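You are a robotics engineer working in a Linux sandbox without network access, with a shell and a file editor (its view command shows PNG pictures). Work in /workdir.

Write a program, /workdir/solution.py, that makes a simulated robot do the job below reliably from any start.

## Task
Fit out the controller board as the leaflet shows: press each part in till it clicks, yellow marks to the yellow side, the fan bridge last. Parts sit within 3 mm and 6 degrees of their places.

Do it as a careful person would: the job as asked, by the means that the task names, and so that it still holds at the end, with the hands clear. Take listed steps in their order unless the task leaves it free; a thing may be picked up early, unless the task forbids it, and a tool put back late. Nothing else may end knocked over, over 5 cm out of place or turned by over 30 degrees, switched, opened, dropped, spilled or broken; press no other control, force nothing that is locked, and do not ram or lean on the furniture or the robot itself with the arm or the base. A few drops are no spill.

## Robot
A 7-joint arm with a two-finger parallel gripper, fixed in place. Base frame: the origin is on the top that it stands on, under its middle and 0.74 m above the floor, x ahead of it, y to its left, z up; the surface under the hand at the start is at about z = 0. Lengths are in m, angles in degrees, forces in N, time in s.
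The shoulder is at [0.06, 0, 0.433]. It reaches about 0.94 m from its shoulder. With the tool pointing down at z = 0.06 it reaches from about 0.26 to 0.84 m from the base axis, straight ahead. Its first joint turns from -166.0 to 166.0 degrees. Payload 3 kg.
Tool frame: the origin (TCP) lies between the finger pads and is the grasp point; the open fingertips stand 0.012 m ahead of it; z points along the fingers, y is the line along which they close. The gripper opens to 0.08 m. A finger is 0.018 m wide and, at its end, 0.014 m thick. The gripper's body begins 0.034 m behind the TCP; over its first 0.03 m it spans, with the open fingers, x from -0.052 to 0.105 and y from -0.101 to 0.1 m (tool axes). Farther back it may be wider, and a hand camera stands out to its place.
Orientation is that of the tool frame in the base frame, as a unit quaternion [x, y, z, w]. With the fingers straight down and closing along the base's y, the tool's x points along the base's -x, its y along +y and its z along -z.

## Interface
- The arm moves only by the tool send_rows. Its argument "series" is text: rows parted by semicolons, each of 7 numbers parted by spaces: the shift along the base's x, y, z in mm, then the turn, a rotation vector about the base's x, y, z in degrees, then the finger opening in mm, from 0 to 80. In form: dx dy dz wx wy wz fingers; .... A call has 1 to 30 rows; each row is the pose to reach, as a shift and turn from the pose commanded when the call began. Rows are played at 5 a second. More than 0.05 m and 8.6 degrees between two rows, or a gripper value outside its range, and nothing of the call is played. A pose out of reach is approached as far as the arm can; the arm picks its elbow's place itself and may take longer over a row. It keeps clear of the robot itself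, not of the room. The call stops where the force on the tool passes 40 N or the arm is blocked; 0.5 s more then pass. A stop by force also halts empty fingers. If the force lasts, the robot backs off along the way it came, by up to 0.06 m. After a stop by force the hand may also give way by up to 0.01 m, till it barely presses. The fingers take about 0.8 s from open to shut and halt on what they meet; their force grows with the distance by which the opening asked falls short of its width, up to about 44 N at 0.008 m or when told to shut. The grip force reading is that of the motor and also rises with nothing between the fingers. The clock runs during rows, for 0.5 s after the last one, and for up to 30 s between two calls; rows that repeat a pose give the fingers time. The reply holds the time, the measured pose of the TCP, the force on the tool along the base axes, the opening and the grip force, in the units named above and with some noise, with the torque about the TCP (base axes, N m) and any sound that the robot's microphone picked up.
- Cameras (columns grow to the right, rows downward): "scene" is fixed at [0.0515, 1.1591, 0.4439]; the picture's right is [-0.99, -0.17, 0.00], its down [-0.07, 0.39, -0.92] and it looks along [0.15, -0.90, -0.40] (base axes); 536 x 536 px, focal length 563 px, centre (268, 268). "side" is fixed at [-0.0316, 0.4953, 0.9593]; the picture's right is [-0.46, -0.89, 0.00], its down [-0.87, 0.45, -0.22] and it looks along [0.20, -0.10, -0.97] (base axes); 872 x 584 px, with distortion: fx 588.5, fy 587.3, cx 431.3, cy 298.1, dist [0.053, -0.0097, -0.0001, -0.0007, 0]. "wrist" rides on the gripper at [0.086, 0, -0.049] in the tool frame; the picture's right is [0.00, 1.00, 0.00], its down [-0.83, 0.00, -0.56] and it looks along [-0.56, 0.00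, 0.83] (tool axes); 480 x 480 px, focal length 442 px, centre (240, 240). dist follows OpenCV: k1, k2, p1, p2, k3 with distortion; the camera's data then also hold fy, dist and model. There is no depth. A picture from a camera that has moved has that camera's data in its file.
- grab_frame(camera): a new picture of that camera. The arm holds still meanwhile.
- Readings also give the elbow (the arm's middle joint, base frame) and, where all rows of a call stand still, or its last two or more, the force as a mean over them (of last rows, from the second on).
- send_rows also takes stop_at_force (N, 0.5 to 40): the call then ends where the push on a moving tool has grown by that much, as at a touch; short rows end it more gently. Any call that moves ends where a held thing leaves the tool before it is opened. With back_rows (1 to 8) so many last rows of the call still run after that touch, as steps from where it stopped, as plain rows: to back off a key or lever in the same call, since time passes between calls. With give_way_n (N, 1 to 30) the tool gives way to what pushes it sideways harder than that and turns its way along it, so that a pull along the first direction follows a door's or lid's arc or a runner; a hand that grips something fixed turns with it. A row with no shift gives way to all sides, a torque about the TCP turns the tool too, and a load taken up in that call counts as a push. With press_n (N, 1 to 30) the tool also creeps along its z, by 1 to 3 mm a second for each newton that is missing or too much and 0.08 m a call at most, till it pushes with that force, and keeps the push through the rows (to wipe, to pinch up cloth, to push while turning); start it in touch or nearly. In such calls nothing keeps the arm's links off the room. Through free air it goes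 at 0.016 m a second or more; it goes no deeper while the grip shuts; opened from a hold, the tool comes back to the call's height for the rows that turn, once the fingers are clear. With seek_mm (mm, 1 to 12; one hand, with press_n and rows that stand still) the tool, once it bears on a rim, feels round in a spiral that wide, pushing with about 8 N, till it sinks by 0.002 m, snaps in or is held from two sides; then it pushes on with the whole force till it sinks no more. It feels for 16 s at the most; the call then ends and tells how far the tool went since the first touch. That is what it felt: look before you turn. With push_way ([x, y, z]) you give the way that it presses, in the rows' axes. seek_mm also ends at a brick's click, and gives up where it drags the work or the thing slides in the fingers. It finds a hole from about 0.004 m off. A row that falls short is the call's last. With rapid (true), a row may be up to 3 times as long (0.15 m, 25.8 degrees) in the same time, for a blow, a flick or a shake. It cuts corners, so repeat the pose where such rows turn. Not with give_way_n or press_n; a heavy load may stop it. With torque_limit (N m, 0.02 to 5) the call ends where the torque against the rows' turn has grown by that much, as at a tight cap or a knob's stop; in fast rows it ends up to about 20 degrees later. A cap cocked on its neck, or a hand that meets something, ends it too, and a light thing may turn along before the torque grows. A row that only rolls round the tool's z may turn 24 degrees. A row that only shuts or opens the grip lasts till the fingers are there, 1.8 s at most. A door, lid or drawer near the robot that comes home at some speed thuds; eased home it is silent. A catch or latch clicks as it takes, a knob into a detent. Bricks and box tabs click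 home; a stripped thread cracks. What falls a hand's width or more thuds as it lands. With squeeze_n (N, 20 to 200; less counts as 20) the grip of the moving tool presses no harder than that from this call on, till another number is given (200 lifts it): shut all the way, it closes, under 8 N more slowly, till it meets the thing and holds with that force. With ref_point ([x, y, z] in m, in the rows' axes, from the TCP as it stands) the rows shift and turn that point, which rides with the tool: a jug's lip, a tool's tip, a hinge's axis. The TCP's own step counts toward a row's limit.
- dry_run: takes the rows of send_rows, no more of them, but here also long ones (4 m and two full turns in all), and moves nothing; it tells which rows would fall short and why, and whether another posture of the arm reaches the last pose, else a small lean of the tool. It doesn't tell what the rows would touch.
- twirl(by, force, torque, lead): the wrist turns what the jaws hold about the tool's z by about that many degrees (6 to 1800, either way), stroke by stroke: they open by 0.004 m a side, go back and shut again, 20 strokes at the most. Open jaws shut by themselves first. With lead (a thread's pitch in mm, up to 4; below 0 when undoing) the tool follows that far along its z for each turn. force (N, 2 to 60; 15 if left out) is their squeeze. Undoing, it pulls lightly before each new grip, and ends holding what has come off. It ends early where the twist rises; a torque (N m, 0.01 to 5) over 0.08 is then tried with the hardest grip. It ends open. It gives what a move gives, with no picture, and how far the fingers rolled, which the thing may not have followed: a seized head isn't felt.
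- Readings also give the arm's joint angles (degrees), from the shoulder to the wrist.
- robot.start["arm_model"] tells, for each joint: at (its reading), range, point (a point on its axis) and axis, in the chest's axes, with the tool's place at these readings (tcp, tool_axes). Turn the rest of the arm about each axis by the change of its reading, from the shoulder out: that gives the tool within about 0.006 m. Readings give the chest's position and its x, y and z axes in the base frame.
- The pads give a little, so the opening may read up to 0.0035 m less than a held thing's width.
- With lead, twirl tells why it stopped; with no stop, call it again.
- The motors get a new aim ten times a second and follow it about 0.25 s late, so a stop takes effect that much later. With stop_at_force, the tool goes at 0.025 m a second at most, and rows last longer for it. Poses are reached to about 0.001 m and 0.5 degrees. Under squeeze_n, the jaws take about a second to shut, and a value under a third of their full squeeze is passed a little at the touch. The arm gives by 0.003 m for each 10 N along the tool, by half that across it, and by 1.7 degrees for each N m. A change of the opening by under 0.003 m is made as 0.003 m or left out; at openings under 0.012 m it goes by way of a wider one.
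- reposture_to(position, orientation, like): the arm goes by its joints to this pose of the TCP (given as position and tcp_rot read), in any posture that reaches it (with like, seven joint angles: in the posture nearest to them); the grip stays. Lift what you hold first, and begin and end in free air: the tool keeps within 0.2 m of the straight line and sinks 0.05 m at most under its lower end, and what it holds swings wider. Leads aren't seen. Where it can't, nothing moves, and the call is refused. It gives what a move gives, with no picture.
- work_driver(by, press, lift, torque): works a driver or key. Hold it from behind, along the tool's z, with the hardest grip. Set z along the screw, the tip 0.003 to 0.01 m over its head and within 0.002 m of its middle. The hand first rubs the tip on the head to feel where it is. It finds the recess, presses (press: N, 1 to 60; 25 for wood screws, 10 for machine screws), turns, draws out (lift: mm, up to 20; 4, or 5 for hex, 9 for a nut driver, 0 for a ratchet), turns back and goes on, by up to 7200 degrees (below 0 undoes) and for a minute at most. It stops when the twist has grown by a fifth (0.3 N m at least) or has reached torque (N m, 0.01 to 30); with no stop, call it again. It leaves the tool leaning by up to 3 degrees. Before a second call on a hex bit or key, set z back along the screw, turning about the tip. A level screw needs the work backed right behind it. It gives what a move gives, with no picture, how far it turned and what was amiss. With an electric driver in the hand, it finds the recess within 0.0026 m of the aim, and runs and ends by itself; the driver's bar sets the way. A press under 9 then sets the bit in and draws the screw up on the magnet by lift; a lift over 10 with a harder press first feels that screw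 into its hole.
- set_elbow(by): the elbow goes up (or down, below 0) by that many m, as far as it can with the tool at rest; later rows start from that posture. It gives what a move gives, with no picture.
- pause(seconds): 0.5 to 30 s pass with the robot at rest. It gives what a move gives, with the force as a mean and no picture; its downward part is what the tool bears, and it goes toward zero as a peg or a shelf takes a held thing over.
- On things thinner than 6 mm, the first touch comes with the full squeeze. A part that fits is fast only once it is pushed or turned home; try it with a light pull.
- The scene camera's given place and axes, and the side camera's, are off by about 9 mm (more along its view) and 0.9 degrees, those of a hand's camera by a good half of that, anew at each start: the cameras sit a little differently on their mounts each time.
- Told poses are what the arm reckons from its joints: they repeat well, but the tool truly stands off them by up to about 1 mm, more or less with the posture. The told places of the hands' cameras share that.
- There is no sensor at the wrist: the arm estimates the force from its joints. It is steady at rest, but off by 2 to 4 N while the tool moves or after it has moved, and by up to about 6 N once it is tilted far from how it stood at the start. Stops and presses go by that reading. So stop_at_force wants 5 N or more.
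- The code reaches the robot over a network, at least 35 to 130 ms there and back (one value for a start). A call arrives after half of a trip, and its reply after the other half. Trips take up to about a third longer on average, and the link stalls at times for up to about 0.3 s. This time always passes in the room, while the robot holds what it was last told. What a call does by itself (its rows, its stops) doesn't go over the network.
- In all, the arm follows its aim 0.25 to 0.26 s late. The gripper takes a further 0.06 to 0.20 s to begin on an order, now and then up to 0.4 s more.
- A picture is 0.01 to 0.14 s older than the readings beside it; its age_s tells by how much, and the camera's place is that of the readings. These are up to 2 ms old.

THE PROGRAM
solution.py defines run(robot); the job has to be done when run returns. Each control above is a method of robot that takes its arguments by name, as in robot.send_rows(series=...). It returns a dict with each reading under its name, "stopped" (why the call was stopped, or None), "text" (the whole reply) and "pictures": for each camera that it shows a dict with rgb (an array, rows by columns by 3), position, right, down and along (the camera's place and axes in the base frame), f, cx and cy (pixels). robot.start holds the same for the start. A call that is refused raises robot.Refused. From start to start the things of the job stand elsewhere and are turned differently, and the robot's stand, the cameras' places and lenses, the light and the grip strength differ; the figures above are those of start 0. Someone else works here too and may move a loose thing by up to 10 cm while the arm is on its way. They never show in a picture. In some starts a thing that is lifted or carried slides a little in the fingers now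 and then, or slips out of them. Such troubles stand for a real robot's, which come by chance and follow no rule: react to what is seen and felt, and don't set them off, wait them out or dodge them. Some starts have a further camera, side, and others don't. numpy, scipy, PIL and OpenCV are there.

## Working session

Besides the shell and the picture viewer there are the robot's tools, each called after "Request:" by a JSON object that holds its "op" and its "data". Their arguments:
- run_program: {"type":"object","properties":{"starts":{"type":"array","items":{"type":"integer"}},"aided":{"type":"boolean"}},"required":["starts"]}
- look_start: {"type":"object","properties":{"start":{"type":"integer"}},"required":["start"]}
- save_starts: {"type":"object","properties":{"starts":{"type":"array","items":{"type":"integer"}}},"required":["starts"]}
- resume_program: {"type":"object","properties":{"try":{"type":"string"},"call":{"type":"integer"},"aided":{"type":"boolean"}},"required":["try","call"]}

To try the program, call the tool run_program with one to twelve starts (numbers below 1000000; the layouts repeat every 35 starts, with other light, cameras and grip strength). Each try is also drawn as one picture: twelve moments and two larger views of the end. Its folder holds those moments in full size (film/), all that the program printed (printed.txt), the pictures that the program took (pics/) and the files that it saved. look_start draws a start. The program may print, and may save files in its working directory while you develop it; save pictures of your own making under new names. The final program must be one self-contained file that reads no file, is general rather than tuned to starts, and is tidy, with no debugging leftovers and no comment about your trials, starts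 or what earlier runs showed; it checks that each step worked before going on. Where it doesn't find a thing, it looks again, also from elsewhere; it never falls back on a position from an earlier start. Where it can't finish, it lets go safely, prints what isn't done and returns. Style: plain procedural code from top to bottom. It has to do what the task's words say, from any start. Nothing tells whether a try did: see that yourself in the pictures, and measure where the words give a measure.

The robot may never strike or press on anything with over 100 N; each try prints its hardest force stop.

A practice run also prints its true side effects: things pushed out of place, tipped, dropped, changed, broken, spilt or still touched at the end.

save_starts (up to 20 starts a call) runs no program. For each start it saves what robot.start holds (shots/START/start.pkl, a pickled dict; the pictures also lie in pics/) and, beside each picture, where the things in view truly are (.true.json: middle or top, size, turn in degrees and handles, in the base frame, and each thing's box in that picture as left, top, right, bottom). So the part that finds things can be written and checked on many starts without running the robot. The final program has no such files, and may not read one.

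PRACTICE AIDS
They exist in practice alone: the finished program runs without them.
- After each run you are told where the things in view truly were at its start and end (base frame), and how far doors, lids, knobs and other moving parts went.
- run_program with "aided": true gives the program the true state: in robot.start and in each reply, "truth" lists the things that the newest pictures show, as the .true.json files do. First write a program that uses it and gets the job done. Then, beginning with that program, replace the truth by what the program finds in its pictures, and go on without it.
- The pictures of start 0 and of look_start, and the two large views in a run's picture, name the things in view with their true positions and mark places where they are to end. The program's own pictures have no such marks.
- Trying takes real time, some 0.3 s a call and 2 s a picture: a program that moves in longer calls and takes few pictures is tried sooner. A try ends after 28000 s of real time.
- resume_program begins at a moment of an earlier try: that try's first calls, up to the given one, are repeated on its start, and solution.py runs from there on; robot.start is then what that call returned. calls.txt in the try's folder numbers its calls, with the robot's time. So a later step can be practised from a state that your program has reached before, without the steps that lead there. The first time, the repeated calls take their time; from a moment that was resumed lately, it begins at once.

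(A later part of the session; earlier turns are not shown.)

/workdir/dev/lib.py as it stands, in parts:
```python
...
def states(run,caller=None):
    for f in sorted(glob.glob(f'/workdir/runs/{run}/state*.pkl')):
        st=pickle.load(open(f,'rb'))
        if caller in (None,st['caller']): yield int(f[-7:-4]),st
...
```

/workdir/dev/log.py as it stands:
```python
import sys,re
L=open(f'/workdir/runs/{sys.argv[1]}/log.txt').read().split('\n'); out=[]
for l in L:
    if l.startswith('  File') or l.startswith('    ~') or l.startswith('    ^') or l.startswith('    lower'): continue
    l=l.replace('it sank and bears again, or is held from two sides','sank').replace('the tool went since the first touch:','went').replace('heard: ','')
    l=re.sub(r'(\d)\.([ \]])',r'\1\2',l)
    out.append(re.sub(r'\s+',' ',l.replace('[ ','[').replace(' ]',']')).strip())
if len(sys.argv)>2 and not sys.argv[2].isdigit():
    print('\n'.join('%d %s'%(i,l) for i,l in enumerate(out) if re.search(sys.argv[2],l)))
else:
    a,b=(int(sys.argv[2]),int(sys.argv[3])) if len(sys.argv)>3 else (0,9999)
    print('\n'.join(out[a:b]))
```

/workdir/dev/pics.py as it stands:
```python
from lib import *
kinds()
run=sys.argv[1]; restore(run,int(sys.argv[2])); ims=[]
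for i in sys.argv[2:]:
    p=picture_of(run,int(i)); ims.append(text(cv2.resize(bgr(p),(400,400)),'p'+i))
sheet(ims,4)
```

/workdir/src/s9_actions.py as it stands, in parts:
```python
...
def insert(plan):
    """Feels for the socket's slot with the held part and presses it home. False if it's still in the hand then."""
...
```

Request:
{"op": "run_program", "data": {"starts": [241,92,71,73,74,75,77,79,81,86,96,99], "aided": true}}

```text
start 241: the program ran to its end; ended at 1268 s after 738 calls; force stops 0; side effects: none; picture: runs/038_start241/film.png
truly, at the start (base frame, m): blue stepper driver middle [0.714, 0.411, 0.019], turned -33.0 degrees; blue stepper driver middle [0.432, 0.328, 0.008], turned 137.0 degrees; blue stepper driver middle [0.625, 0.516, 0.008], turned 119.0 degrees; red stepper driver middle [0.646, 0.507, 0.019], turned -49.0 degrees; red blade fuse middle [0.651, 0.375, 0.025], turned -135.0 degrees; blue blade fuse middle [0.582, 0.177, 0.015], turned -119.0 degrees; grey relay middle [0.38, 0.082, 0.03], turned -43.0 degrees; silver radio module middle [0.399, 0.028, 0.02], turned 98.0 degrees; green terminal plug middle [0.318, -0.002, 0.019], turned -10.0 degrees; green terminal plug middle [0.375, 0.149, 0.019], turned 58.0 degrees; purple memory stick middle [0.299, 0.066, 0.031], turned -135.0 degrees; orange fan bridge middle [0.699, 0.298, 0.03], turned -135.0 degrees; controller board middle [0.502, 0.233, 0.029], turned -135.0 degrees; controller kit board middle [0.509, 0.226, 0.011], turned -135.0 degrees; leaflet middle [0.664, 0.005, 0.133], turned -141.0 degrees
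truly, at the end (base frame, m): blue stepper driver middle [0.511, 0.197, 0.04], turned -135.0 degrees; blue stepper driver middle [0.568, 0.254, 0.04], turned -135.0 degrees; blue stepper driver middle [0.54, 0.225, 0.04], turned -135.0 degrees; red stepper driver middle [0.483, 0.169, 0.04], turned -135.0 degrees; red blade fuse middle [0.547, 0.289, 0.038], turned -135.0 degrees; blue blade fuse middle [0.517, 0.259, 0.038], turned 45.0 degrees; grey relay middle [0.483, 0.228, 0.043], turned -134.0 degrees; silver radio module middle [0.448, 0.193, 0.037], turned -135.0 degrees; green terminal plug middle [0.519, 0.315, 0.038], turned -135.0 degrees; green terminal plug middle [0.488, 0.283, 0.038], turned -135.0 degrees; purple memory stick middle [0.432, 0.231, 0.044], turned -135.0 degrees; orange fan bridge middle [0.526, 0.211, 0.054], turned -135.0 degrees; controller board middle [0.503, 0.234, 0.029], turned -135.0 degrees; controller kit board middle [0.509, 0.226, 0.011], turned -135.0 degrees; leaflet middle [0.664, 0.005, 0.133], turned -141.0 degrees; blue cloth middle [0.833, 0.531, 0.023], its own corners [[0.796, 0.602, 0.001], [0.721, 0.517, 0.007], [0.912, 0.5, 0.001], [0.866, 0.585, 0.018]], 21% lying open
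All parts are fitted.

start 92: the program ran to its end; ended at 1444 s after 885 calls; force stops 1, the hardest at 40 N; side effects: none; picture: runs/038_start92/film.png
truly, at the start (base frame, m): blue stepper driver middle [0.557, 0.37, 0.011], turned -135.0 degrees; blue stepper driver middle [0.433, 0.232, 0.019], turned 73.0 degrees; blue stepper driver middle [0.727, 0.409, 0.008], turned -143.0 degrees; red stepper driver middle [0.604, 0.377, 0.019], turned -43.0 degrees; red blade fuse middle [0.585, 0.11, 0.015], turned -7.0 degrees; blue blade fuse middle [0.606, 0.061, 0.003], turned -164.0 degrees; grey relay middle [0.394, 0.007, 0.02], turned -19.0 degrees; silver radio module middle [0.331, 0.02, 0.022], turned -25.0 degrees; green terminal plug middle [0.448, -0.03, 0.019], turned 102.0 degrees; green terminal plug middle [0.349, -0.041, 0.019], turned 115.0 degrees; purple memory stick middle [0.299, -0.005, 0.031], turned -135.0 degrees; orange fan bridge middle [0.699, 0.227, 0.03], turned -135.0 degrees; controller board middle [0.502, 0.163, 0.029], turned -135.0 degrees; controller kit board middle [0.509, 0.155, 0.011], turned -135.0 degrees; leaflet middle [0.687, -0.05, 0.133], turned -133.0 degrees
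truly, at the end (base frame, m): blue stepper driver middle [0.511, 0.127, 0.04], turned -135.0 degrees; blue stepper driver middle [0.539, 0.155, 0.04], turned -135.0 degrees; blue stepper driver middle [0.568, 0.183, 0.04], turned -135.0 degrees; red stepper driver middle [0.483, 0.098, 0.04], turned -135.0 degrees; red blade fuse middle [0.547, 0.219, 0.038], turned -135.0 degrees; blue blade fuse middle [0.517, 0.189, 0.038], turned -135.0 degrees; grey relay middle [0.483, 0.158, 0.043], turned 46.0 degrees; silver radio module middle [0.448, 0.122, 0.037], turned -135.0 degrees; green terminal plug middle [0.487, 0.213, 0.038], turned -135.0 degrees; green terminal plug middle [0.518, 0.244, 0.038], turned -135.0 degrees; purple memory stick middle [0.432, 0.161, 0.044], turned -135.0 degrees; orange fan bridge middle [0.525, 0.141, 0.054], turned 45.0 degrees; controller board middle [0.503, 0.163, 0.029], turned -135.0 degrees; controller kit board middle [0.509, 0.156, 0.011], turned -135.0 degrees; leaflet middle [0.687, -0.05, 0.133], turned -133.0 degrees
All parts are fitted.

start 71: the program ran to its end; ended at 1284 s after 784 calls; force stops 0; side effects: none; picture: runs/038_start71/film.png
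truly, at the start (base frame, m): blue stepper driver middle [0.603, 0.524, 0.019], turned 56.0 degrees; blue stepper driver middle [0.568, 0.422, 0.019], turned 168.0 degrees; blue stepper driver middle [0.384, 0.323, 0.019], turned 28.0 degrees; red stepper driver middle [0.42, 0.361, 0.019], turned -63.0 degrees; red blade fuse middle [0.735, 0.326, 0.003], turned -113.0 degrees; blue blade fuse middle [0.597, 0.198, 0.003], turned -63.0 degrees; grey relay middle [0.408, 0.065, 0.02], turned 12.0 degrees; silver radio module middle [0.375, 0.107, 0.02], turned -109.0 degrees; green terminal plug middle [0.337, 0.077, 0.019], turned 177.0 degrees; green terminal plug middle [0.284, 0.042, 0.019], turned -2.0 degrees; purple memory stick middle [0.264, 0.101, 0.031], turned -135.0 degrees; orange fan bridge middle [0.664, 0.333, 0.03], turned -135.0 degrees; leaflet middle [0.698, 0.075, 0.133], turned -130.0 degrees; controller board middle [0.467, 0.269, 0.029], turned -135.0 degrees; controller kit board middle [0.474, 0.262, 0.011], turned -135.0 degrees
truly, at the end (base frame, m): blue stepper driver middle [0.476, 0.233, 0.04], turned -135.0 degrees; blue stepper driver middle [0.533, 0.289, 0.04], turned -135.0 degrees; blue stepper driver middle [0.505, 0.261, 0.04], turned -135.0 degrees; red stepper driver middle [0.448, 0.204, 0.04], turned -135.0 degrees; red blade fuse middle [0.512, 0.325, 0.038], turned -135.0 degrees; blue blade fuse middle [0.482, 0.295, 0.038], turned -135.0 degrees; grey relay middle [0.448, 0.264, 0.043], turned -135.0 degrees; silver radio module middle [0.413, 0.228, 0.037], turned -135.0 degrees; green terminal plug middle [0.484, 0.35, 0.038], turned -135.0 degrees; green terminal plug middle [0.452, 0.319, 0.038], turned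 -135.0 degrees; purple memory stick middle [0.397, 0.267, 0.044], turned -135.0 degrees; orange fan bridge middle [0.49, 0.247, 0.054], turned 45.0 degrees; controller board middle [0.468, 0.269, 0.029], turned -135.0 degrees; controller kit board middle [0.474, 0.262, 0.011], turned -135.0 degrees; leaflet middle [0.698, 0.075, 0.133], turned -130.0 degrees; blue cloth middle [0.798, 0.566, 0.023], its own corners [[0.761, 0.637, 0.001], [0.686, 0.553, 0.007], [0.877, 0.536, 0.001], [0.831, 0.621, 0.018]], 21% lying open
All parts are fitted.

start 73: the program ran to its end; ended at 1153 s after 708 calls; force stops 0; side effects: none; picture: runs/038_start73/film.png
truly, at the start (base frame, m): blue stepper driver middle [0.559, 0.371, 0.014], turned 21.0 degrees; blue stepper driver middle [0.532, 0.362, 0.01], turned -164.0 degrees; blue stepper driver middle [0.716, 0.388, 0.014], turned -135.0 degrees; red stepper driver middle [0.431, 0.257, 0.01], turned -162.0 degrees; red blade fuse middle [0.608, 0.243, 0.015], turned -57.0 degrees; blue blade fuse middle [0.644, 0.262, 0.015], turned -97.0 degrees; grey relay middle [0.382, 0.025, 0.03], turned 36.0 degrees; silver radio module middle [0.319, -0.057, 0.02], turned -73.0 degrees; green terminal plug middle [0.403, -0.001, 0.019], turned 77.0 degrees; green terminal plug middle [0.315, 0.053, 0.026], turned -135.0 degrees; purple memory stick middle [0.299, -0.005, 0.031], turned -135.0 degrees; orange fan bridge middle [0.699, 0.227, 0.03], turned -135.0 degrees; controller board middle [0.502, 0.163, 0.029], turned -135.0 degrees; controller kit board middle [0.509, 0.155, 0.011], turned -135.0 degrees; leaflet middle [0.735, -0.027, 0.133], turned -128.0 degrees
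truly, at the end (base frame, m): blue stepper driver middle [0.511, 0.126, 0.04], turned -135.0 degrees; blue stepper driver middle [0.568, 0.182, 0.04], turned -135.0 degrees; blue stepper driver middle [0.539, 0.153, 0.042], turned -135.0 degrees; red stepper driver middle [0.483, 0.097, 0.04], turned -135.0 degrees; red blade fuse middle [0.547, 0.218, 0.038], turned -135.0 degrees; blue blade fuse middle [0.517, 0.188, 0.038], turned -135.0 degrees; grey relay middle [0.483, 0.157, 0.043], turned 45.0 degrees; silver radio module middle [0.448, 0.122, 0.037], turned -135.0 degrees; green terminal plug middle [0.519, 0.243, 0.038], turned -135.0 degrees; green terminal plug middle [0.488, 0.212, 0.038], turned -135.0 degrees; purple memory stick middle [0.432, 0.16, 0.044], turned -135.0 degrees; orange fan bridge middle [0.525, 0.14, 0.054], turned 45.0 degrees; controller board middle [0.503, 0.162, 0.029], turned -135.0 degrees; controller kit board middle [0.51, 0.156, 0.011], turned -135.0 degrees; leaflet middle [0.735, -0.027, 0.133], turned -128.0 degrees
All parts are fitted.

start 74: the program ran to its end; ended at 1544 s after 898 calls; force stops 2, the hardest at 40 N; side effects: none; picture: runs/038_start74/film.png
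truly, at the start (base frame, m): blue stepper driver middle [0.102, 0.766, 0.019], turned 116.0 degrees; blue stepper driver middle [0.096, 0.626, 0.019], turned 30.0 degrees; blue stepper driver middle [0.073, 0.713, 0.011], turned -87.0 degrees; red stepper driver middle [0.17, 0.672, 0.019], turned -60.0 degrees; red blade fuse middle [0.208, 0.747, 0.015], turned -42.0 degrees; blue blade fuse middle [0.297, 0.566, 0.015], turned -105.0 degrees; grey relay middle [0.255, 0.246, 0.02], turned 152.0 degrees; silver radio module middle [0.258, 0.34, 0.02], turned -173.0 degrees; green terminal plug middle [0.202, 0.264, 0.019], turned -55.0 degrees; green terminal plug middle [0.245, 0.288, 0.019], turned -80.0 degrees; purple memory stick middle [0.165, 0.258, 0.031], turned -90.0 degrees; orange fan bridge middle [0.272, 0.744, 0.022], turned 98.0 degrees
truly, at the end (base frame, m): blue stepper driver middle [0.222, 0.581, 0.04], turned -90.0 degrees; blue stepper driver middle [0.222, 0.541, 0.04], turned -90.0 degrees; blue stepper driver middle [0.222, 0.501, 0.04], turned -90.0 degrees; red stepper driver middle [0.222, 0.461, 0.04], turned -90.0 degrees; red blade fuse middle [0.182, 0.592, 0.038], turned -90.0 degrees; blue blade fuse middle [0.182, 0.55, 0.038], turned 90.0 degrees; grey relay middle [0.18, 0.503, 0.043], turned 90.0 degrees; silver radio module middle [0.18, 0.453, 0.037], turned -90.0 degrees; green terminal plug middle [0.144, 0.546, 0.038], turned -90.0 degrees; green terminal plug middle [0.144, 0.59, 0.038], turned -90.0 degrees; purple memory stick middle [0.142, 0.469, 0.044], turned -90.0 degrees; orange fan bridge middle [0.222, 0.521, 0.054], turned -90.0 degrees; controller board middle [0.19, 0.521, 0.029], turned -90.0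 degrees; controller kit board middle [0.2, 0.521, 0.011], turned -90.0 degrees; leaflet middle [0.452, 0.642, 0.133], turned -81.0 degrees
All parts are fitted.

start 75: the program ran to its end; ended at 1305 s after 828 calls; force stops 0; side effects: none; picture: runs/038_start75/film.png
truly, at the start (base frame, m): blue stepper driver middle [0.615, 0.54, 0.019], turned -31.0 degrees; blue stepper driver middle [0.612, 0.452, 0.019], turned 105.0 degrees; blue stepper driver middle [0.666, 0.511, 0.007], turned -45.0 degrees; red stepper driver middle [0.44, 0.394, 0.011], turned 132.0 degrees; red blade fuse middle [0.611, 0.357, 0.015], turned 61.0 degrees; blue blade fuse middle [0.583, 0.336, 0.015], turned 143.0 degrees; grey relay middle [0.393, 0.115, 0.02], turned -17.0 degrees; silver radio module middle [0.375, 0.045, 0.02], turned 51.0 degrees; green terminal plug middle [0.276, 0.004, 0.007], turned -93.0 degrees; green terminal plug middle [0.339, 0.083, 0.019], turned -59.0 degrees; purple memory stick middle [0.264, 0.101, 0.031], turned -135.0 degrees; orange fan bridge middle [0.664, 0.333, 0.03], turned -135.0 degrees; controller board middle [0.467, 0.269, 0.029], turned -135.0 degrees
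truly, at the end (base frame, m): blue stepper driver middle [0.476, 0.233, 0.04], turned -135.0 degrees; blue stepper driver middle [0.504, 0.261, 0.04], turned -135.0 degrees; blue stepper driver middle [0.533, 0.289, 0.04], turned -135.0 degrees; red stepper driver middle [0.448, 0.204, 0.04], turned -135.0 degrees; red blade fuse middle [0.512, 0.325, 0.038], turned -135.0 degrees; blue blade fuse middle [0.482, 0.295, 0.038], turned 45.0 degrees; grey relay middle [0.448, 0.264, 0.043], turned -134.0 degrees; silver radio module middle [0.413, 0.229, 0.037], turned -135.0 degrees; green terminal plug middle [0.452, 0.319, 0.038], turned -135.0 degrees; green terminal plug middle [0.483, 0.35, 0.038], turned -135.0 degrees; purple memory stick middle [0.397, 0.267, 0.044], turned -135.0 degrees; orange fan bridge middle [0.49, 0.247, 0.054], turned 45.0 degrees; controller board middle [0.468, 0.269, 0.029], turned -135.0 degrees; controller kit board middle [0.474, 0.262, 0.011], turned -135.0 degrees; leaflet middle [0.658, 0.046, 0.133], turned -129.0 degrees; blue cloth middle [0.798, 0.566, 0.023], its own corners [[0.761, 0.637, 0.001], [0.686, 0.553, 0.007], [0.877, 0.536, 0.001], [0.831, 0.621, 0.018]], 21% lying open
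All parts are fitted.

start 77: the program ran to its end; ended at 885 s after 455 calls; force stops 0; side effects: none; picture: runs/038_start77/film.png
truly, at the start (base frame, m): blue stepper driver middle [0.405, -0.463, 0.019], turned -139.0 degrees; blue stepper driver middle [0.359, -0.433, 0.019], turned -96.0 degrees; blue stepper driver middle [0.286, -0.286, 0.008], turned 120.0 degrees; red stepper driver middle [0.399, -0.562, 0.019], turned -107.0 degrees; red blade fuse middle [0.34, -0.544, 0.025], turned 135.0 degrees; blue blade fuse middle [0.171, -0.504, 0.015], turned 138.0 degrees; grey relay middle [0.085, -0.29, 0.03], turned 135.0 degrees; silver radio module middle [-0.027, -0.284, 0.02], turned -26.0 degrees; green terminal plug middle [-0.031, -0.222, 0.019], turned 158.0 degrees; green terminal plug middle [0.044, -0.325, 0.019], turned -94.0 degrees; purple memory stick middle [0.03, -0.193, 0.031], turned 135.0 degrees; orange fan bridge middle [0.263, -0.593, 0.03], turned 135.0 degrees; controller board middle [0.198, -0.396, 0.029], turned 135.0 degrees; controller kit board middle [0.191, -0.403, 0.011], turned 135.0 degrees
truly, at the end (base frame, m): blue stepper driver middle [0.19, -0.433, 0.04], turned 135.0 degrees; blue stepper driver middle [0.162, -0.405, 0.04], turned 135.0 degrees; blue stepper driver middle [0.219, -0.461, 0.04], turned 135.0 degrees; red stepper driver middle [0.133, -0.377, 0.04], turned 135.0 degrees; red blade fuse middle [0.254, -0.44, 0.038], turned 135.0 degrees; blue blade fuse middle [0.187, -0.503, 0.015], turned 92.0 degrees; grey relay middle [0.085, -0.29, 0.03], turned 135.0 degrees; silver radio module middle [-0.027, -0.284, 0.02], turned -26.0 degrees; green terminal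 plug middle [-0.031, -0.222, 0.019], turned 158.0 degrees; green terminal plug middle [0.044, -0.325, 0.019], turned -94.0 degrees; purple memory stick middle [0.031, -0.193, 0.031], turned 135.0 degrees; orange fan bridge middle [0.263, -0.593, 0.03], turned 135.0 degrees; controller board middle [0.199, -0.396, 0.029], turned 135.0 degrees; controller kit board middle [0.191, -0.403, 0.011], turned 135.0 degrees; leaflet middle [0.001, -0.589, 0.133], turned 146.0 degrees; blue cloth middle [0.496, -0.727, 0.023], its own corners [[0.567, -0.69, 0.001], [0.482, -0.615, 0.007], [0.466, -0.806, 0.001], [0.55, -0.76, 0.018]], 21% lying open
Not fitted: blue fuse, radio, relay, memory stick, plug, plug, fan bridge

start 79: the program ran to its end; ended at 1437 s after 847 calls; force stops 0; side effects: none; picture: runs/038_start79/film.png
truly, at the start (base frame, m): blue stepper driver middle [0.652, 0.315, 0.019], turned 134.0 degrees; blue stepper driver middle [0.503, 0.361, 0.019], turned 142.0 degrees; blue stepper driver middle [0.682, 0.394, 0.008], turned -31.0 degrees; red stepper driver middle [0.468, 0.337, 0.019], turned 128.0 degrees; red blade fuse middle [0.588, 0.285, 0.015], turned 106.0 degrees; blue blade fuse middle [0.615, 0.272, 0.015], turned -118.0 degrees; grey relay middle [0.259, -0.023, 0.02], turned 141.0 degrees; silver radio module middle [0.351, -0.053, 0.02], turned 132.0 degrees; green terminal plug middle [0.321, -0.029, 0.019], turned -151.0 degrees; green terminal plug middle [0.417, -0.036, 0.011], turned 55.0 degrees; purple memory stick middle [0.228, -0.005, 0.031], turned -135.0 degrees; orange fan bridge middle [0.629, 0.227, 0.03], turned -135.0 degrees; leaflet middle [0.548, -0.108, 0.133], turned -128.0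 degrees; controller board middle [0.431, 0.163, 0.029], turned -135.0 degrees; controller kit board middle [0.438, 0.155, 0.011], turned -135.0 degrees
truly, at the end (base frame, m): blue stepper driver middle [0.441, 0.126, 0.04], turned -135.0 degrees; blue stepper driver middle [0.469, 0.155, 0.04], turned -135.0 degrees; blue stepper driver middle [0.497, 0.183, 0.04], turned -135.0 degrees; red stepper driver middle [0.412, 0.098, 0.04], turned -135.0 degrees; red blade fuse middle [0.476, 0.218, 0.038], turned -135.0 degrees; blue blade fuse middle [0.446, 0.189, 0.038], turned -135.0 degrees; grey relay middle [0.412, 0.158, 0.043], turned 45.0 degrees; silver radio module middle [0.377, 0.122, 0.037], turned -135.0 degrees; green terminal plug middle [0.417, 0.213, 0.038], turned -135.0 degrees; green terminal plug middle [0.448, 0.244, 0.038], turned -135.0 degrees; purple memory stick middle [0.362, 0.16, 0.044], turned -134.0 degrees; orange fan bridge middle [0.455, 0.14, 0.054], turned -135.0 degrees; controller board middle [0.432, 0.163, 0.029], turned -135.0 degrees; controller kit board middle [0.439, 0.156, 0.011], turned -135.0 degrees; leaflet middle [0.548, -0.108, 0.133], turned -128.0 degrees
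All parts are fitted.

start 81: the program ran to its end; ended at 1351 s after 810 calls; force stops 0; side effects: none; picture: runs/038_start81/film.png
truly, at the start (base frame, m): blue stepper driver middle [0.436, -0.623, 0.019], turned -16.0 degrees; blue stepper driver middle [0.464, -0.469, 0.019], turned 178.0 degrees; blue stepper driver middle [0.498, -0.411, 0.008], turned 130.0 degrees; red stepper driver middle [0.499, -0.608, 0.011], turned 7.0 degrees; red blade fuse middle [0.255, -0.585, 0.003], turned -179.0 degrees; blue blade fuse middle [0.143, -0.328, 0.015], turned -141.0 degrees; grey relay middle [0.097, -0.315, 0.02], turned -138.0 degrees; silver radio module middle [0.051, -0.209, 0.02], turned -130.0 degrees; green terminal plug middle [0.048, -0.281, 0.019], turned 37.0 degrees; green terminal plug middle [0.159, -0.209, 0.026], turned 135.0 degrees; purple memory stick middle [0.101, -0.193, 0.031], turned 135.0 degrees; orange fan bridge middle [0.333, -0.593, 0.03], turned 135.0 degrees; controller board middle [0.269, -0.396, 0.029], turned 135.0 degrees; controller kit board middle [0.262, -0.403, 0.011], turned 135.0 degrees
truly, at the end (base frame, m): blue stepper driver middle [0.261, -0.434, 0.04], turned 135.0 degrees; blue stepper driver middle [0.233, -0.406, 0.04], turned 135.0 degrees; blue stepper driver middle [0.289, -0.462, 0.04], turned 135.0 degrees; red stepper driver middle [0.204, -0.377, 0.04], turned 135.0 degrees; red blade fuse middle [0.325, -0.441, 0.038], turned 135.0 degrees; blue blade fuse middle [0.295, -0.411, 0.038], turned 135.0 degrees; grey relay middle [0.264, -0.377, 0.043], turned -45.0 degrees; silver radio module middle [0.228, -0.342, 0.037], turned 135.0 degrees; green terminal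 plug middle [0.35, -0.413, 0.038], turned 135.0 degrees; green terminal plug middle [0.319, -0.382, 0.038], turned 135.0 degrees; purple memory stick middle [0.267, -0.326, 0.044], turned 135.0 degrees; orange fan bridge middle [0.247, -0.42, 0.054], turned 135.0 degrees; controller board middle [0.269, -0.397, 0.029], turned 135.0 degrees; controller kit board middle [0.262, -0.403, 0.011], turned 135.0 degrees; leaflet middle [0.067, -0.591, 0.133], turned 135.0 degrees; blue cloth middle [0.567, -0.727, 0.023], its own corners [[0.638, -0.69, 0.001], [0.553, -0.615, 0.007], [0.536, -0.806, 0.001], [0.621, -0.76, 0.018]], 21% lying open
All parts are fitted.

start 86: the program ran to its end; ended at 1294 s after 800 calls; force stops 0; side effects: none; picture: runs/038_start86/film.png
truly, at the start (base frame, m): blue stepper driver middle [0.601, 0.551, 0.019], turned 132.0 degrees; blue stepper driver middle [0.423, 0.488, 0.008], turned -133.0 degrees; blue stepper driver middle [0.501, 0.506, 0.019], turned 178.0 degrees; red stepper driver middle [0.351, 0.427, 0.008], turned 136.0 degrees; red blade fuse middle [0.51, 0.245, 0.015], turned -176.0 degrees; blue blade fuse middle [0.628, 0.301, 0.003], turned -50.0 degrees; grey relay middle [0.318, 0.143, 0.02], turned 148.0 degrees; silver radio module middle [0.243, 0.042, 0.008], turned -167.0 degrees; green terminal plug middle [0.21, 0.162, 0.019], turned -136.0 degrees; green terminal plug middle [0.385, 0.11, 0.019], turned 65.0 degrees; purple memory stick middle [0.228, 0.136, 0.031], turned -135.0 degrees; orange fan bridge middle [0.629, 0.368, 0.03], turned -135.0 degrees; controller board middle [0.431, 0.304, 0.029], turned -135.0 degrees; controller kit board middle [0.438, 0.297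, 0.011], turned -135.0 degrees; leaflet middle [0.653, 0.086, 0.133], turned -140.0 degrees
truly, at the end (base frame, m): blue stepper driver middle [0.469, 0.296, 0.04], turned -135.0 degrees; blue stepper driver middle [0.497, 0.324, 0.04], turned -135.0 degrees; blue stepper driver middle [0.441, 0.268, 0.04], turned -135.0 degrees; red stepper driver middle [0.412, 0.24, 0.04], turned -135.0 degrees; red blade fuse middle [0.476, 0.36, 0.038], turned -135.0 degrees; blue blade fuse middle [0.447, 0.33, 0.038], turned -135.0 degrees; grey relay middle [0.412, 0.299, 0.043], turned 45.0 degrees; silver radio module middle [0.377, 0.264, 0.037], turned -134.0 degrees; green terminal plug middle [0.448, 0.385, 0.038], turned -135.0 degrees; green terminal plug middle [0.417, 0.354, 0.038], turned -135.0 degrees; purple memory stick middle [0.361, 0.302, 0.044], turned -135.0 degrees; orange fan bridge middle [0.455, 0.282, 0.054], turned -135.0 degrees; controller board middle [0.432, 0.305, 0.029], turned -135.0 degrees; controller kit board middle [0.439, 0.297, 0.011], turned -135.0 degrees; leaflet middle [0.653, 0.086, 0.133], turned -140.0 degrees; blue cloth middle [0.762, 0.602, 0.023], its own corners [[0.725, 0.673, 0.001], [0.65, 0.588, 0.007], [0.841, 0.571, 0.001], [0.795, 0.656, 0.018]], 21% lying open
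All parts are fitted.

start 96: the program ran to its end; ended at 1304 s after 806 calls; force stops 0; side effects: none; picture: runs/038_start96/film.png
truly, at the start (base frame, m): blue stepper driver middle [0.712, 0.347, 0.019], turned -48.0 degrees; blue stepper driver middle [0.706, 0.442, 0.008], turned 85.0 degrees; blue stepper driver middle [0.577, 0.331, 0.019], turned 85.0 degrees; red stepper driver middle [0.595, 0.454, 0.019], turned -69.0 degrees; red blade fuse middle [0.57, 0.28, 0.015], turned 57.0 degrees; blue blade fuse middle [0.615, 0.295, 0.015], turned -140.0 degrees; grey relay middle [0.367, 0.002, 0.02], turned -156.0 degrees; silver radio module middle [0.311, 0.09, 0.02], turned -78.0 degrees; green terminal plug middle [0.303, -0.012, 0.019], turned -172.0 degrees; green terminal plug middle [0.25, 0.057, 0.019], turned -66.0 degrees; purple memory stick middle [0.264, 0.03, 0.031], turned -135.0 degrees; orange fan bridge middle [0.683, 0.229, 0.016], turned -137.0 degrees; controller board middle [0.467, 0.198, 0.029], turned -135.0 degrees; controller kit board middle [0.474, 0.191, 0.011], turned -135.0 degrees; leaflet middle [0.623, -0.058, 0.133], turned -137.0 degrees
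truly, at the end (base frame, m): blue stepper driver middle [0.505, 0.19, 0.04], turned -135.0 degrees; blue stepper driver middle [0.533, 0.218, 0.04], turned -135.0 degrees; blue stepper driver middle [0.476, 0.162, 0.04], turned -135.0 degrees; red stepper driver middle [0.448, 0.133, 0.04], turned -135.0 degrees; red blade fuse middle [0.512, 0.254, 0.038], turned 45.0 degrees; blue blade fuse middle [0.482, 0.224, 0.038], turned 45.0 degrees; grey relay middle [0.448, 0.193, 0.043], turned -135.0 degrees; silver radio module middle [0.413, 0.157, 0.037], turned -135.0 degrees; green terminal plug middle [0.452, 0.248, 0.038], turned -135.0 degrees; green terminal plug middle [0.483, 0.279, 0.038], turned -135.0 degrees; purple memory stick middle [0.397, 0.196, 0.044], turned -135.0 degrees; orange fan bridge middle [0.49, 0.176, 0.054], turned -135.0 degrees; controller board middle [0.468, 0.198, 0.029], turned -135.0 degrees; controller kit board middle [0.474, 0.191, 0.011], turned -135.0 degrees; leaflet middle [0.623, -0.058, 0.133], turned -137.0 degrees; blue cloth middle [0.798, 0.495, 0.023], its own corners [[0.761, 0.566, 0.001], [0.686, 0.482, 0.007], [0.877, 0.465, 0.001], [0.831, 0.55, 0.018]], 21% lying open
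All parts are fitted.

start 99: the program ran to its end; ended at 1572 s after 914 calls; force stops 0; side effects: none; picture: runs/038_start99/film.png
truly, at the start (base frame, m): blue stepper driver middle [0.408, -0.516, 0.019], turned 172.0 degrees; blue stepper driver middle [0.46, -0.643, 0.019], turned 16.0 degrees; blue stepper driver middle [0.262, -0.285, 0.019], turned -130.0 degrees; red stepper driver middle [0.407, -0.362, 0.011], turned -46.0 degrees; red blade fuse middle [0.394, -0.589, 0.015], turned 64.0 degrees; blue blade fuse middle [0.25, -0.534, 0.015], turned -69.0 degrees; grey relay middle [0.094, -0.292, 0.02], turned 115.0 degrees; silver radio module middle [0.037, -0.229, 0.008], turned -89.0 degrees; green terminal plug middle [0.103, -0.353, 0.019], turned 78.0 degrees; green terminal plug middle [0.211, -0.311, 0.019], turned -158.0 degrees; purple memory stick middle [0.137, -0.228, 0.031], turned 135.0 degrees; orange fan bridge middle [0.318, -0.679, 0.016], turned 138.0 degrees; leaflet middle [0.145, -0.676, 0.133], turned 128.0 degrees; controller board middle [0.304, -0.431, 0.029], turned 135.0 degrees; controller kit board middle [0.297, -0.438, 0.011], turned 135.0 degrees
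truly, at the end (base frame, m): blue stepper driver middle [0.325, -0.497, 0.04], turned 135.0 degrees; blue stepper driver middle [0.268, -0.441, 0.04], turned 135.0 degrees; blue stepper driver middle [0.296, -0.469, 0.04], turned 135.0 degrees; red stepper driver middle [0.24, -0.412, 0.04], turned 135.0 degrees; red blade fuse middle [0.36, -0.476, 0.038], turned -45.0 degrees; blue blade fuse middle [0.331, -0.447, 0.038], turned 135.0 degrees; grey relay middle [0.299, -0.413, 0.043], turned -45.0 degrees; silver radio module middle [0.264, -0.377, 0.037], turned 135.0 degrees; green terminal plug middle [0.386, -0.448, 0.038], turned 135.0 degrees; green terminal plug middle [0.354, -0.417, 0.038], turned 135.0 degrees; purple memory stick middle [0.302, -0.362, 0.044], turned 135.0 degrees; orange fan bridge middle [0.282, -0.455, 0.054], turned -45.0 degrees; controller board middle [0.305, -0.432, 0.029], turned 135.0 degrees; controller kit board middle [0.297, -0.439, 0.011], turned 135.0 degrees; leaflet middle [0.145, -0.676, 0.133], turned 128.0 degrees
All parts are fitted.
```

```bash
cd /workdir; export OMP_NUM_THREADS=1; python dev/log.py 038_start73 | grep -v rough | head -60 | cut -c1-190; grep -n pop runs/038*/log.txt
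```

```text
holder q 0.16
seen blue driver (-158.6 -121.5 10.9) tilt 105 merit 204.0 0.23 [p11 t0]
seen blue driver (-191.1 -109.6 11.3) tilt 56 merit 221.0 0.23 [p11 t2]
seen blue driver (-190.9 -110.4 12.2) tilt 61 merit 276.0 0.28 [p12 t4]
seen blue fuse (-173.3 -113.5 6.6) tilt 0 merit 135.0 0.13 [p12 t7]
seen blue driver (-158.5 -121.8 10.9) tilt 105 merit 95.0 0.27 [p12 t10]
plan blue driver stand w11 o22 c22.3 pick +22 place +45 at (-222.0 46.0 18.0) tilt 0 t=79 [p12 t13]
check moved [-0.3 -0.3 -0.3] 0.0 [245 245 164 148 126] [0.36 0.36 0.29 0.27 0.22] [p13 t13]
grip 10.3 of 10.6 room 12.5 off [0.1 1.6 2.5]
> in row 4: the held thing left the tool [0 3 -0]
! dropped [p13 t14]
! no route [p13 t14]
seen blue driver (-157.2 -121.8 10.9) tilt 105 merit 255.0 0.35 [p15 t14]
seen blue driver (-186.3 -109.6 13.0) tilt 34 merit 64.0 0.1 UNSURE [p15 t16]
plan blue driver stand w15 o25 c29.8 pick -27 place +64 at (-234.0 -87.2 20.0) tilt 14 t=118 [p15 t18]
check moved [-0.1 0.5 -0.2] 1.0 [182 186 92 53 -3] [0.35 0.36 0.2 0.13 0.07] [p16 t18]
grip 14.0 of 15.2 room 12.5 off [1.4 0.2 0.2]
in hand [-0.4 -0.4 -0.2] [-0.3 -0.3 0.1] q 0.37 [p17 t19]
> in row 9: the force on the tool changed by as much as was asked [-4 0 3]
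seen blue driver (-234.5 -89.0 17.9) tilt 0 merit 266.0 0.32 [p19 t20]
plan blue driver seat w11 o21 c4.4 pick -0 place +0 at (-60.0 32.0 34.6) tilt 0 t=155 [p19 t22]
check moved [-0 0.1 0] 1.0 [434 434 336 292 369] [0.36 0.36 0.33 0.27 0.29] [p20 t22]
grip 10.7 of 10.6 room 12.3 off [0.5 -0.8 -0.9]
in hand [-0.1 -0 -0.2] [0 -0.1 -0] q 0.20 [p21 t23]
board [0.1 0.1 0.1] [0.1 -0 0] q 0.30
> in row 10: sank went [-0.0002, -0.0001, -0.0052] | snap [-3 -0 4]
sought to [-0.2 0.8 0] of 6.0 clicks 1 width 10.7
> in row 8: the force on the tool changed by as much as was asked [-1 0 3]
touch at 0.9
> in row 11: the force on the tool changed by as much as was asked [-1 2 4]
pressed to 0.5 clicks 1
seen blue driver (-314.8 -9.6 11.6) tilt 65 merit 309.0 0.25 [p23 t25]
seen relay (-384.9 -3.1 2.2) tilt 90 merit 32.0 0.05 UNSURE [p23 t27]
seen blue driver (-314.7 -9.6 11.7) tilt 65 merit 275.0 0.26 [p24 t29]
plan blue driver stand w11 o24 c9.9 pick -13 place +51 at (-270.0 46.0 18.0) tilt 0 t=213 [p24 t32]
check moved [-0.2 -0 -0.1] 1.0 [232 208 139 131 107] [0.3 0.27 0.21 0.23 0.26] [p25 t32]
grip 10.6 of 10.6 room 15.0 off [0.3 -0 0.3]
in hand [0 0 0.1] [-0 -0.1 0] q 0.20 [p26 t33]
> in row 9: the force on the tool changed by as much as was asked [-4 -0 2]
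seen blue driver (-268.7 46.5 17.9) tilt 0 merit 250.0 0.31 [p28 t34]
plan blue driver seat w14 o24 c4.0 pick -0 place +0 at (-20.0 32.0 34.6) tilt 0 t=250 [p28 t36]
check moved [0.2 0.3 -0.2] 1.0 [330 329 161 156 153] [0.3 0.3 0.24 0.27 0.21] [p29 t36]
grip 13.1 of 14.0 room 12.3 off [0 -0.3 0.1]
in hand [-0.4 -0.2 -0.5] [0 0.3 -0.1] q 0.32 [p30 t37]
board [-0.3 0.1 0.2] [-0.1 -0 0] q 0.37
> in row 10: sank went [-0.0004, -0.0003, -0.005] | snap [-2 0 2]
sought to [-0.2 -0.2 -0.3] of 6.0 clicks 1 width 13.1
> in row 2: the held thing left the tool [1 2 -1]
> thing left the tool [-1 2 0]
! no press [p30 t39]
seen blue driver (-185.2 -111.8 10.9) tilt 105 merit 265.0 0.27 [p32 t39]
plan blue driver lay w15 o25 c12.6 pick +0 place +0 at (-174.0 -81.2 22.9) tilt 105 t=293 [p32 t41]
check moved [0.1 0.2 0.1] 0.0 [279 279 223 194 130] [0.23 0.23 0.17 0.17 0.12] [p33 t41]
grip 14.3 of 15.2 room 13.5 off [-0.2 0.7 0.1]
> in row 12: the force on the tool changed by as much as was asked [-1 1 3]
seen blue driver (-174.7 -82.5 22.8) tilt 105 merit 251.0 0.27 [p35 t42]
plan blue driver stand w11 o21 c14.1 pick +57 place -41 at (210.6 94.2 19.1) tilt 7 t=333 [p35 t44]
check moved [0.4 0.1 0.1] 1.0 [373 371 211 214 195] [0.35 0.34 0.18 0.22 0.17] [p36 t44]
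grip 10.6 of 10.6 room 2.7 off [0 0.3 -0.2]
in hand [0 0.1 0] [-0.1 -0.2 0.2] q 0.21 [p37 t45]
```

```bash
cd /workdir; export OMP_NUM_THREADS=1; python dev/log.py 038_start77 | grep -n "" | sed -n '/plan red fuse/,$p' | cut -c1-190 | head -90
```

```text
97:plan red fuse seat w5 o15 c4.0 pick -0 place +0 at (-70.0 -8.0 34.6) tilt 0 t=556 [p49 t44]
98:check moved [-0 0.2 -0.1] 0.0 [234 234 174 168 109] [0.3 0.3 0.22 0.21 0.17] [p50 t44]
99:grip 4.3 of 5.0 room 9.6 off [-0.1 -0.7 -0.4]
100:in hand [-0 0 -0] [0 0 0] q 0.11 [p51 t45]
101:board [-0.2 0.4 -0.1] [0.1 -0.1 0] q 0.32
102:> in row 10: sank went [0.0001, -0.0003, -0.0051] | snap [0 2 3]
103:sought to [-0.7 -0 -0.7] of 6.6 clicks 1 width 4.3
104:> in row 9: the force on the tool changed by as much as was asked [1 0 2]
105:touch at 0.5
106:> in row 11: the force on the tool changed by as much as was asked [1 1 6]
107:pressed to 0.1 clicks 1
108:seen blue fuse (-57.6 98.6 14.1) tilt 90 merit 314.0 0.36 [p53 t47]
109:plan blue fuse lay w26 o36 c21.0 pick -0 place +0 at (-150.0 -83.0 14.5) tilt 90 t=604 [p53 t49]
110:check moved [0.2 0.4 -0.3] 1.0 [389 389 261 229 220] [0.28 0.29 0.15 0.09 0.12] [p54 t49]
111:grip 0.0 of 25.8 room 2.0 off [-0.3 -0.2 0.9]
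112:! no grip [-0.1 -0 0.7] [p54 t50]
113:seen blue fuse (-66.3 85.8 14.1) tilt 90 merit 301.0 0.3 [p56 t50]
114:! no plan for blue fuse (-66.3 85.8 14.1) tilt 90 in the way None [p56 t52]
115:seen blue fuse (-65.8 86.2 14.1) tilt 90 merit 296.0 0.36 [p58 t52]
116:! no plan for blue fuse (-65.8 86.2 14.1) tilt 90 in the way None [p58 t54]
117:seen blue fuse (-66.2 86.2 14.1) tilt 90 merit 289.0 0.31 [p60 t54]
118:! no plan for blue fuse (-66.2 86.2 14.1) tilt 90 in the way None [p60 t56]
119:seen blue fuse (-66.5 86.1 14.1) tilt 90 merit 303.0 0.38 [p62 t56]
120:! no plan for blue fuse (-66.5 86.1 14.1) tilt 90 in the way None [p62 t58]
121:seen blue fuse (-66.2 86.0 14.1) tilt 90 merit 294.0 0.34 [p64 t58]
122:! no plan for blue fuse (-66.2 86.0 14.1) tilt 90 in the way None [p64 t60]
123:seen blue fuse (-65.8 85.9 14.1) tilt 90 merit 304.0 0.4 [p66 t60]
124:! no plan for blue fuse (-65.8 85.9 14.1) tilt 90 in the way None [p66 t62]
125:seen blue fuse (-66.2 86.1 14.1) tilt 90 merit 287.0 0.32 [p68 t62]
126:! no plan for blue fuse (-66.2 86.1 14.1) tilt 90 in the way None [p68 t64]
127:seen blue fuse (-66.2 86.3 14.1) tilt 90 merit 292.0 0.31 [p70 t64]
128:! no plan for blue fuse (-66.2 86.3 14.1) tilt 90 in the way None [p70 t66]
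129:seen blue fuse (-66.2 86.2 14.1) tilt 90 merit 298.0 0.34 [p72 t66]
130:! no plan for blue fuse (-66.2 86.2 14.1) tilt 90 in the way None [p72 t68]
131:seen blue fuse (-66.4 86.0 14.1) tilt 90 merit 304.0 0.36 [p74 t68]
132:! no plan for blue fuse (-66.4 86.0 14.1) tilt 90 in the way None [p74 t70]
133:seen blue fuse (-66.4 86.0 14.1) tilt 90 merit 300.0 0.36 [p76 t70]
134:! no plan for blue fuse (-66.4 86.0 14.1) tilt 90 in the way None [p76 t72]
135:seen blue fuse (-66.2 85.9 14.1) tilt 90 merit 306.0 0.38 [p78 t72]
136:! no plan for blue fuse (-66.2 85.9 14.1) tilt 90 in the way None [p78 t74]
137:seen blue fuse (-66.0 86.0 14.1) tilt 90 merit 295.0 0.36 [p80 t74]
138:! no plan for blue fuse (-66.0 86.0 14.1) tilt 90 in the way None [p80 t76]
139:seen blue fuse (-66.2 86.1 14.1) tilt 90 merit 303.0 0.33 [p82 t76]
140:! no plan for blue fuse (-66.2 86.1 14.1) tilt 90 in the way None [p82 t78]
141:seen blue fuse (-66.3 86.0 14.1) tilt 90 merit 302.0 0.34 [p84 t78]
142:! no plan for blue fuse (-66.3 86.0 14.1) tilt 90 in the way None [p84 t80]
143:seen blue fuse (-66.3 86.1 14.1) tilt 90 merit 301.0 0.34 [p86 t80]
144:cpu 289
145:
```

```bash
cd /workdir; export OMP_NUM_THREADS=1; grep -n "p29 t36" -A12 runs/038_start73/log.txt | cut -c1-220; python - <<'E'
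import sys; sys.path.insert(0,'dev')
from lib import *
for i,st in states('038_start73'):
    if i in (29,30,31,32,33,35,45,46,47,60,80,100):
        print(i,st['caller'],[(t['centre'],t['yaw'],t['tilt']) for t in st['truth'] if 'blue step' in t['name'] and t['centre'][2]>0.035])
E
grep -n "" runs/038_start73/calls.txt | awk '$2>255 && $2<290' | head -40; python dev/pics.py 038_start77 52 53 54 55 56 57 58
```

```text
59:  check moved [ 0.2  0.3 -0.2] 1.0 [330. 329. 161. 156. 153.] [0.3  0.3  0.24 0.27 0.21] [p29 t36]
60-  grip 13.1 of 14.0 room 12.3 off [ 0.  -0.3  0.1] 
61-  in hand [-0.4 -0.2 -0.5] [ 0.   0.3 -0.1] q 0.32 [p30 t37]
62-  board [-0.3  0.1  0.2] [-0.1 -0.   0. ] q 0.37 
63-   > in row 10: it sank and bears again, or is held from two sides the tool went since the first touch: [-0.0004, -0.0003, -0.005] | heard: snap [-2.  0.  2.] 
64-  sought to [-0.2 -0.2 -0.3] of 6.0 clicks 1 width 13.1 
65-   > in row 2: the held thing left the tool  [ 1.  2. -1.] 
66-   >  thing left the tool  [-1.  2.  0.] 
67-! no press [p30 t39]
68-  seen blue driver (-185.2 -111.8 10.9) tilt 105 merit 265.0 0.27  [p32 t39]
69-plan blue driver lay w15 o25 c12.6 pick +0 place +0 at (-174.0 -81.2 22.9) tilt 105 t=293 [p32 t41]
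70-  check moved [0.1 0.2 0.1] 0.0 [279. 279. 223. 194. 130.] [0.23 0.23 0.17 0.17 0.12] [p33 t41]
71-  grip 14.3 of 15.2 room 13.5 off [-0.2  0.7  0.1] 
29 still_there [([0.567, 0.183, 0.04], -135.0, 0)]
30 look_in_hand [([0.567, 0.183, 0.04], -135.0, 0), ([0.539, 0.154, 0.051], -135.0, 0)]
31 look_at [([0.567, 0.182, 0.04], -135.0, 0), ([0.538, 0.153, 0.042], -135.0, 10)]
32 look_at [([0.567, 0.182, 0.04], -135.0, 0), ([0.538, 0.153, 0.042], -135.0, 10)]
33 still_there [([0.567, 0.182, 0.04], -135.0, 0), ([0.538, 0.153, 0.042], -135.0, 10)]
35 look_at [([0.567, 0.182, 0.04], -135.0, 0), ([0.538, 0.153, 0.042], -135.0, 9)]
45 look_in_hand [([0.511, 0.126, 0.04], -135.0, 0), ([0.567, 0.182, 0.04], -135.0, 0), ([0.538, 0.153, 0.042], -135.0, 8)]
46 look_at [([0.511, 0.126, 0.04], -135.0, 0), ([0.567, 0.182, 0.04], -135.0, 0), ([0.538, 0.153, 0.042], -135.0, 8)]
47 look_at [([0.511, 0.126, 0.04], -135.0, 0), ([0.567, 0.182, 0.04], -135.0, 0), ([0.538, 0.153, 0.042], -135.0, 8)]
60 look_in_hand [([0.511, 0.126, 0.04], -135.0, 0), ([0.567, 0.182, 0.04], -135.0, 0), ([0.538, 0.153, 0.042], -135.0, 7)]
80 look_at [([0.511, 0.126, 0.04], -135.0, 0), ([0.568, 0.183, 0.04], -135.0, 0), ([0.538, 0.153, 0.042], -135.0, 7)]
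100 look_in_hand [([0.512, 0.126, 0.04], -135.0, 0), ([0.568, 0.182, 0.04], -135.0, 0), ([0.539, 0.153, 0.042], -135.0, 7)]
131:131 259.3 s reposture_to
132:132 259.4 s grab_frame
133:133 262.1 s send_rows
134:134 262.8 s send_rows
135:135 263.6 s send_rows
136:136 264.3 s send_rows
137:137 265.5 s send_rows
138:138 267.8 s send_rows
139:139 268.8 s reposture_to
140:140 271.3 s reposture_to
141:141 272.2 s reposture_to
142:142 272.9 s send_rows
143:143 273.8 s send_rows
144:144 274.6 s send_rows
145:145 274.6 s grab_frame
146:146 275.7 s send_rows
147:147 281.9 s send_rows
148:148 283.2 s send_rows
149:149 283.9 s send_rows
150:150 285.3 s send_rows
151:151 286.4 s reposture_to
152:152 288.1 s send_rows
```

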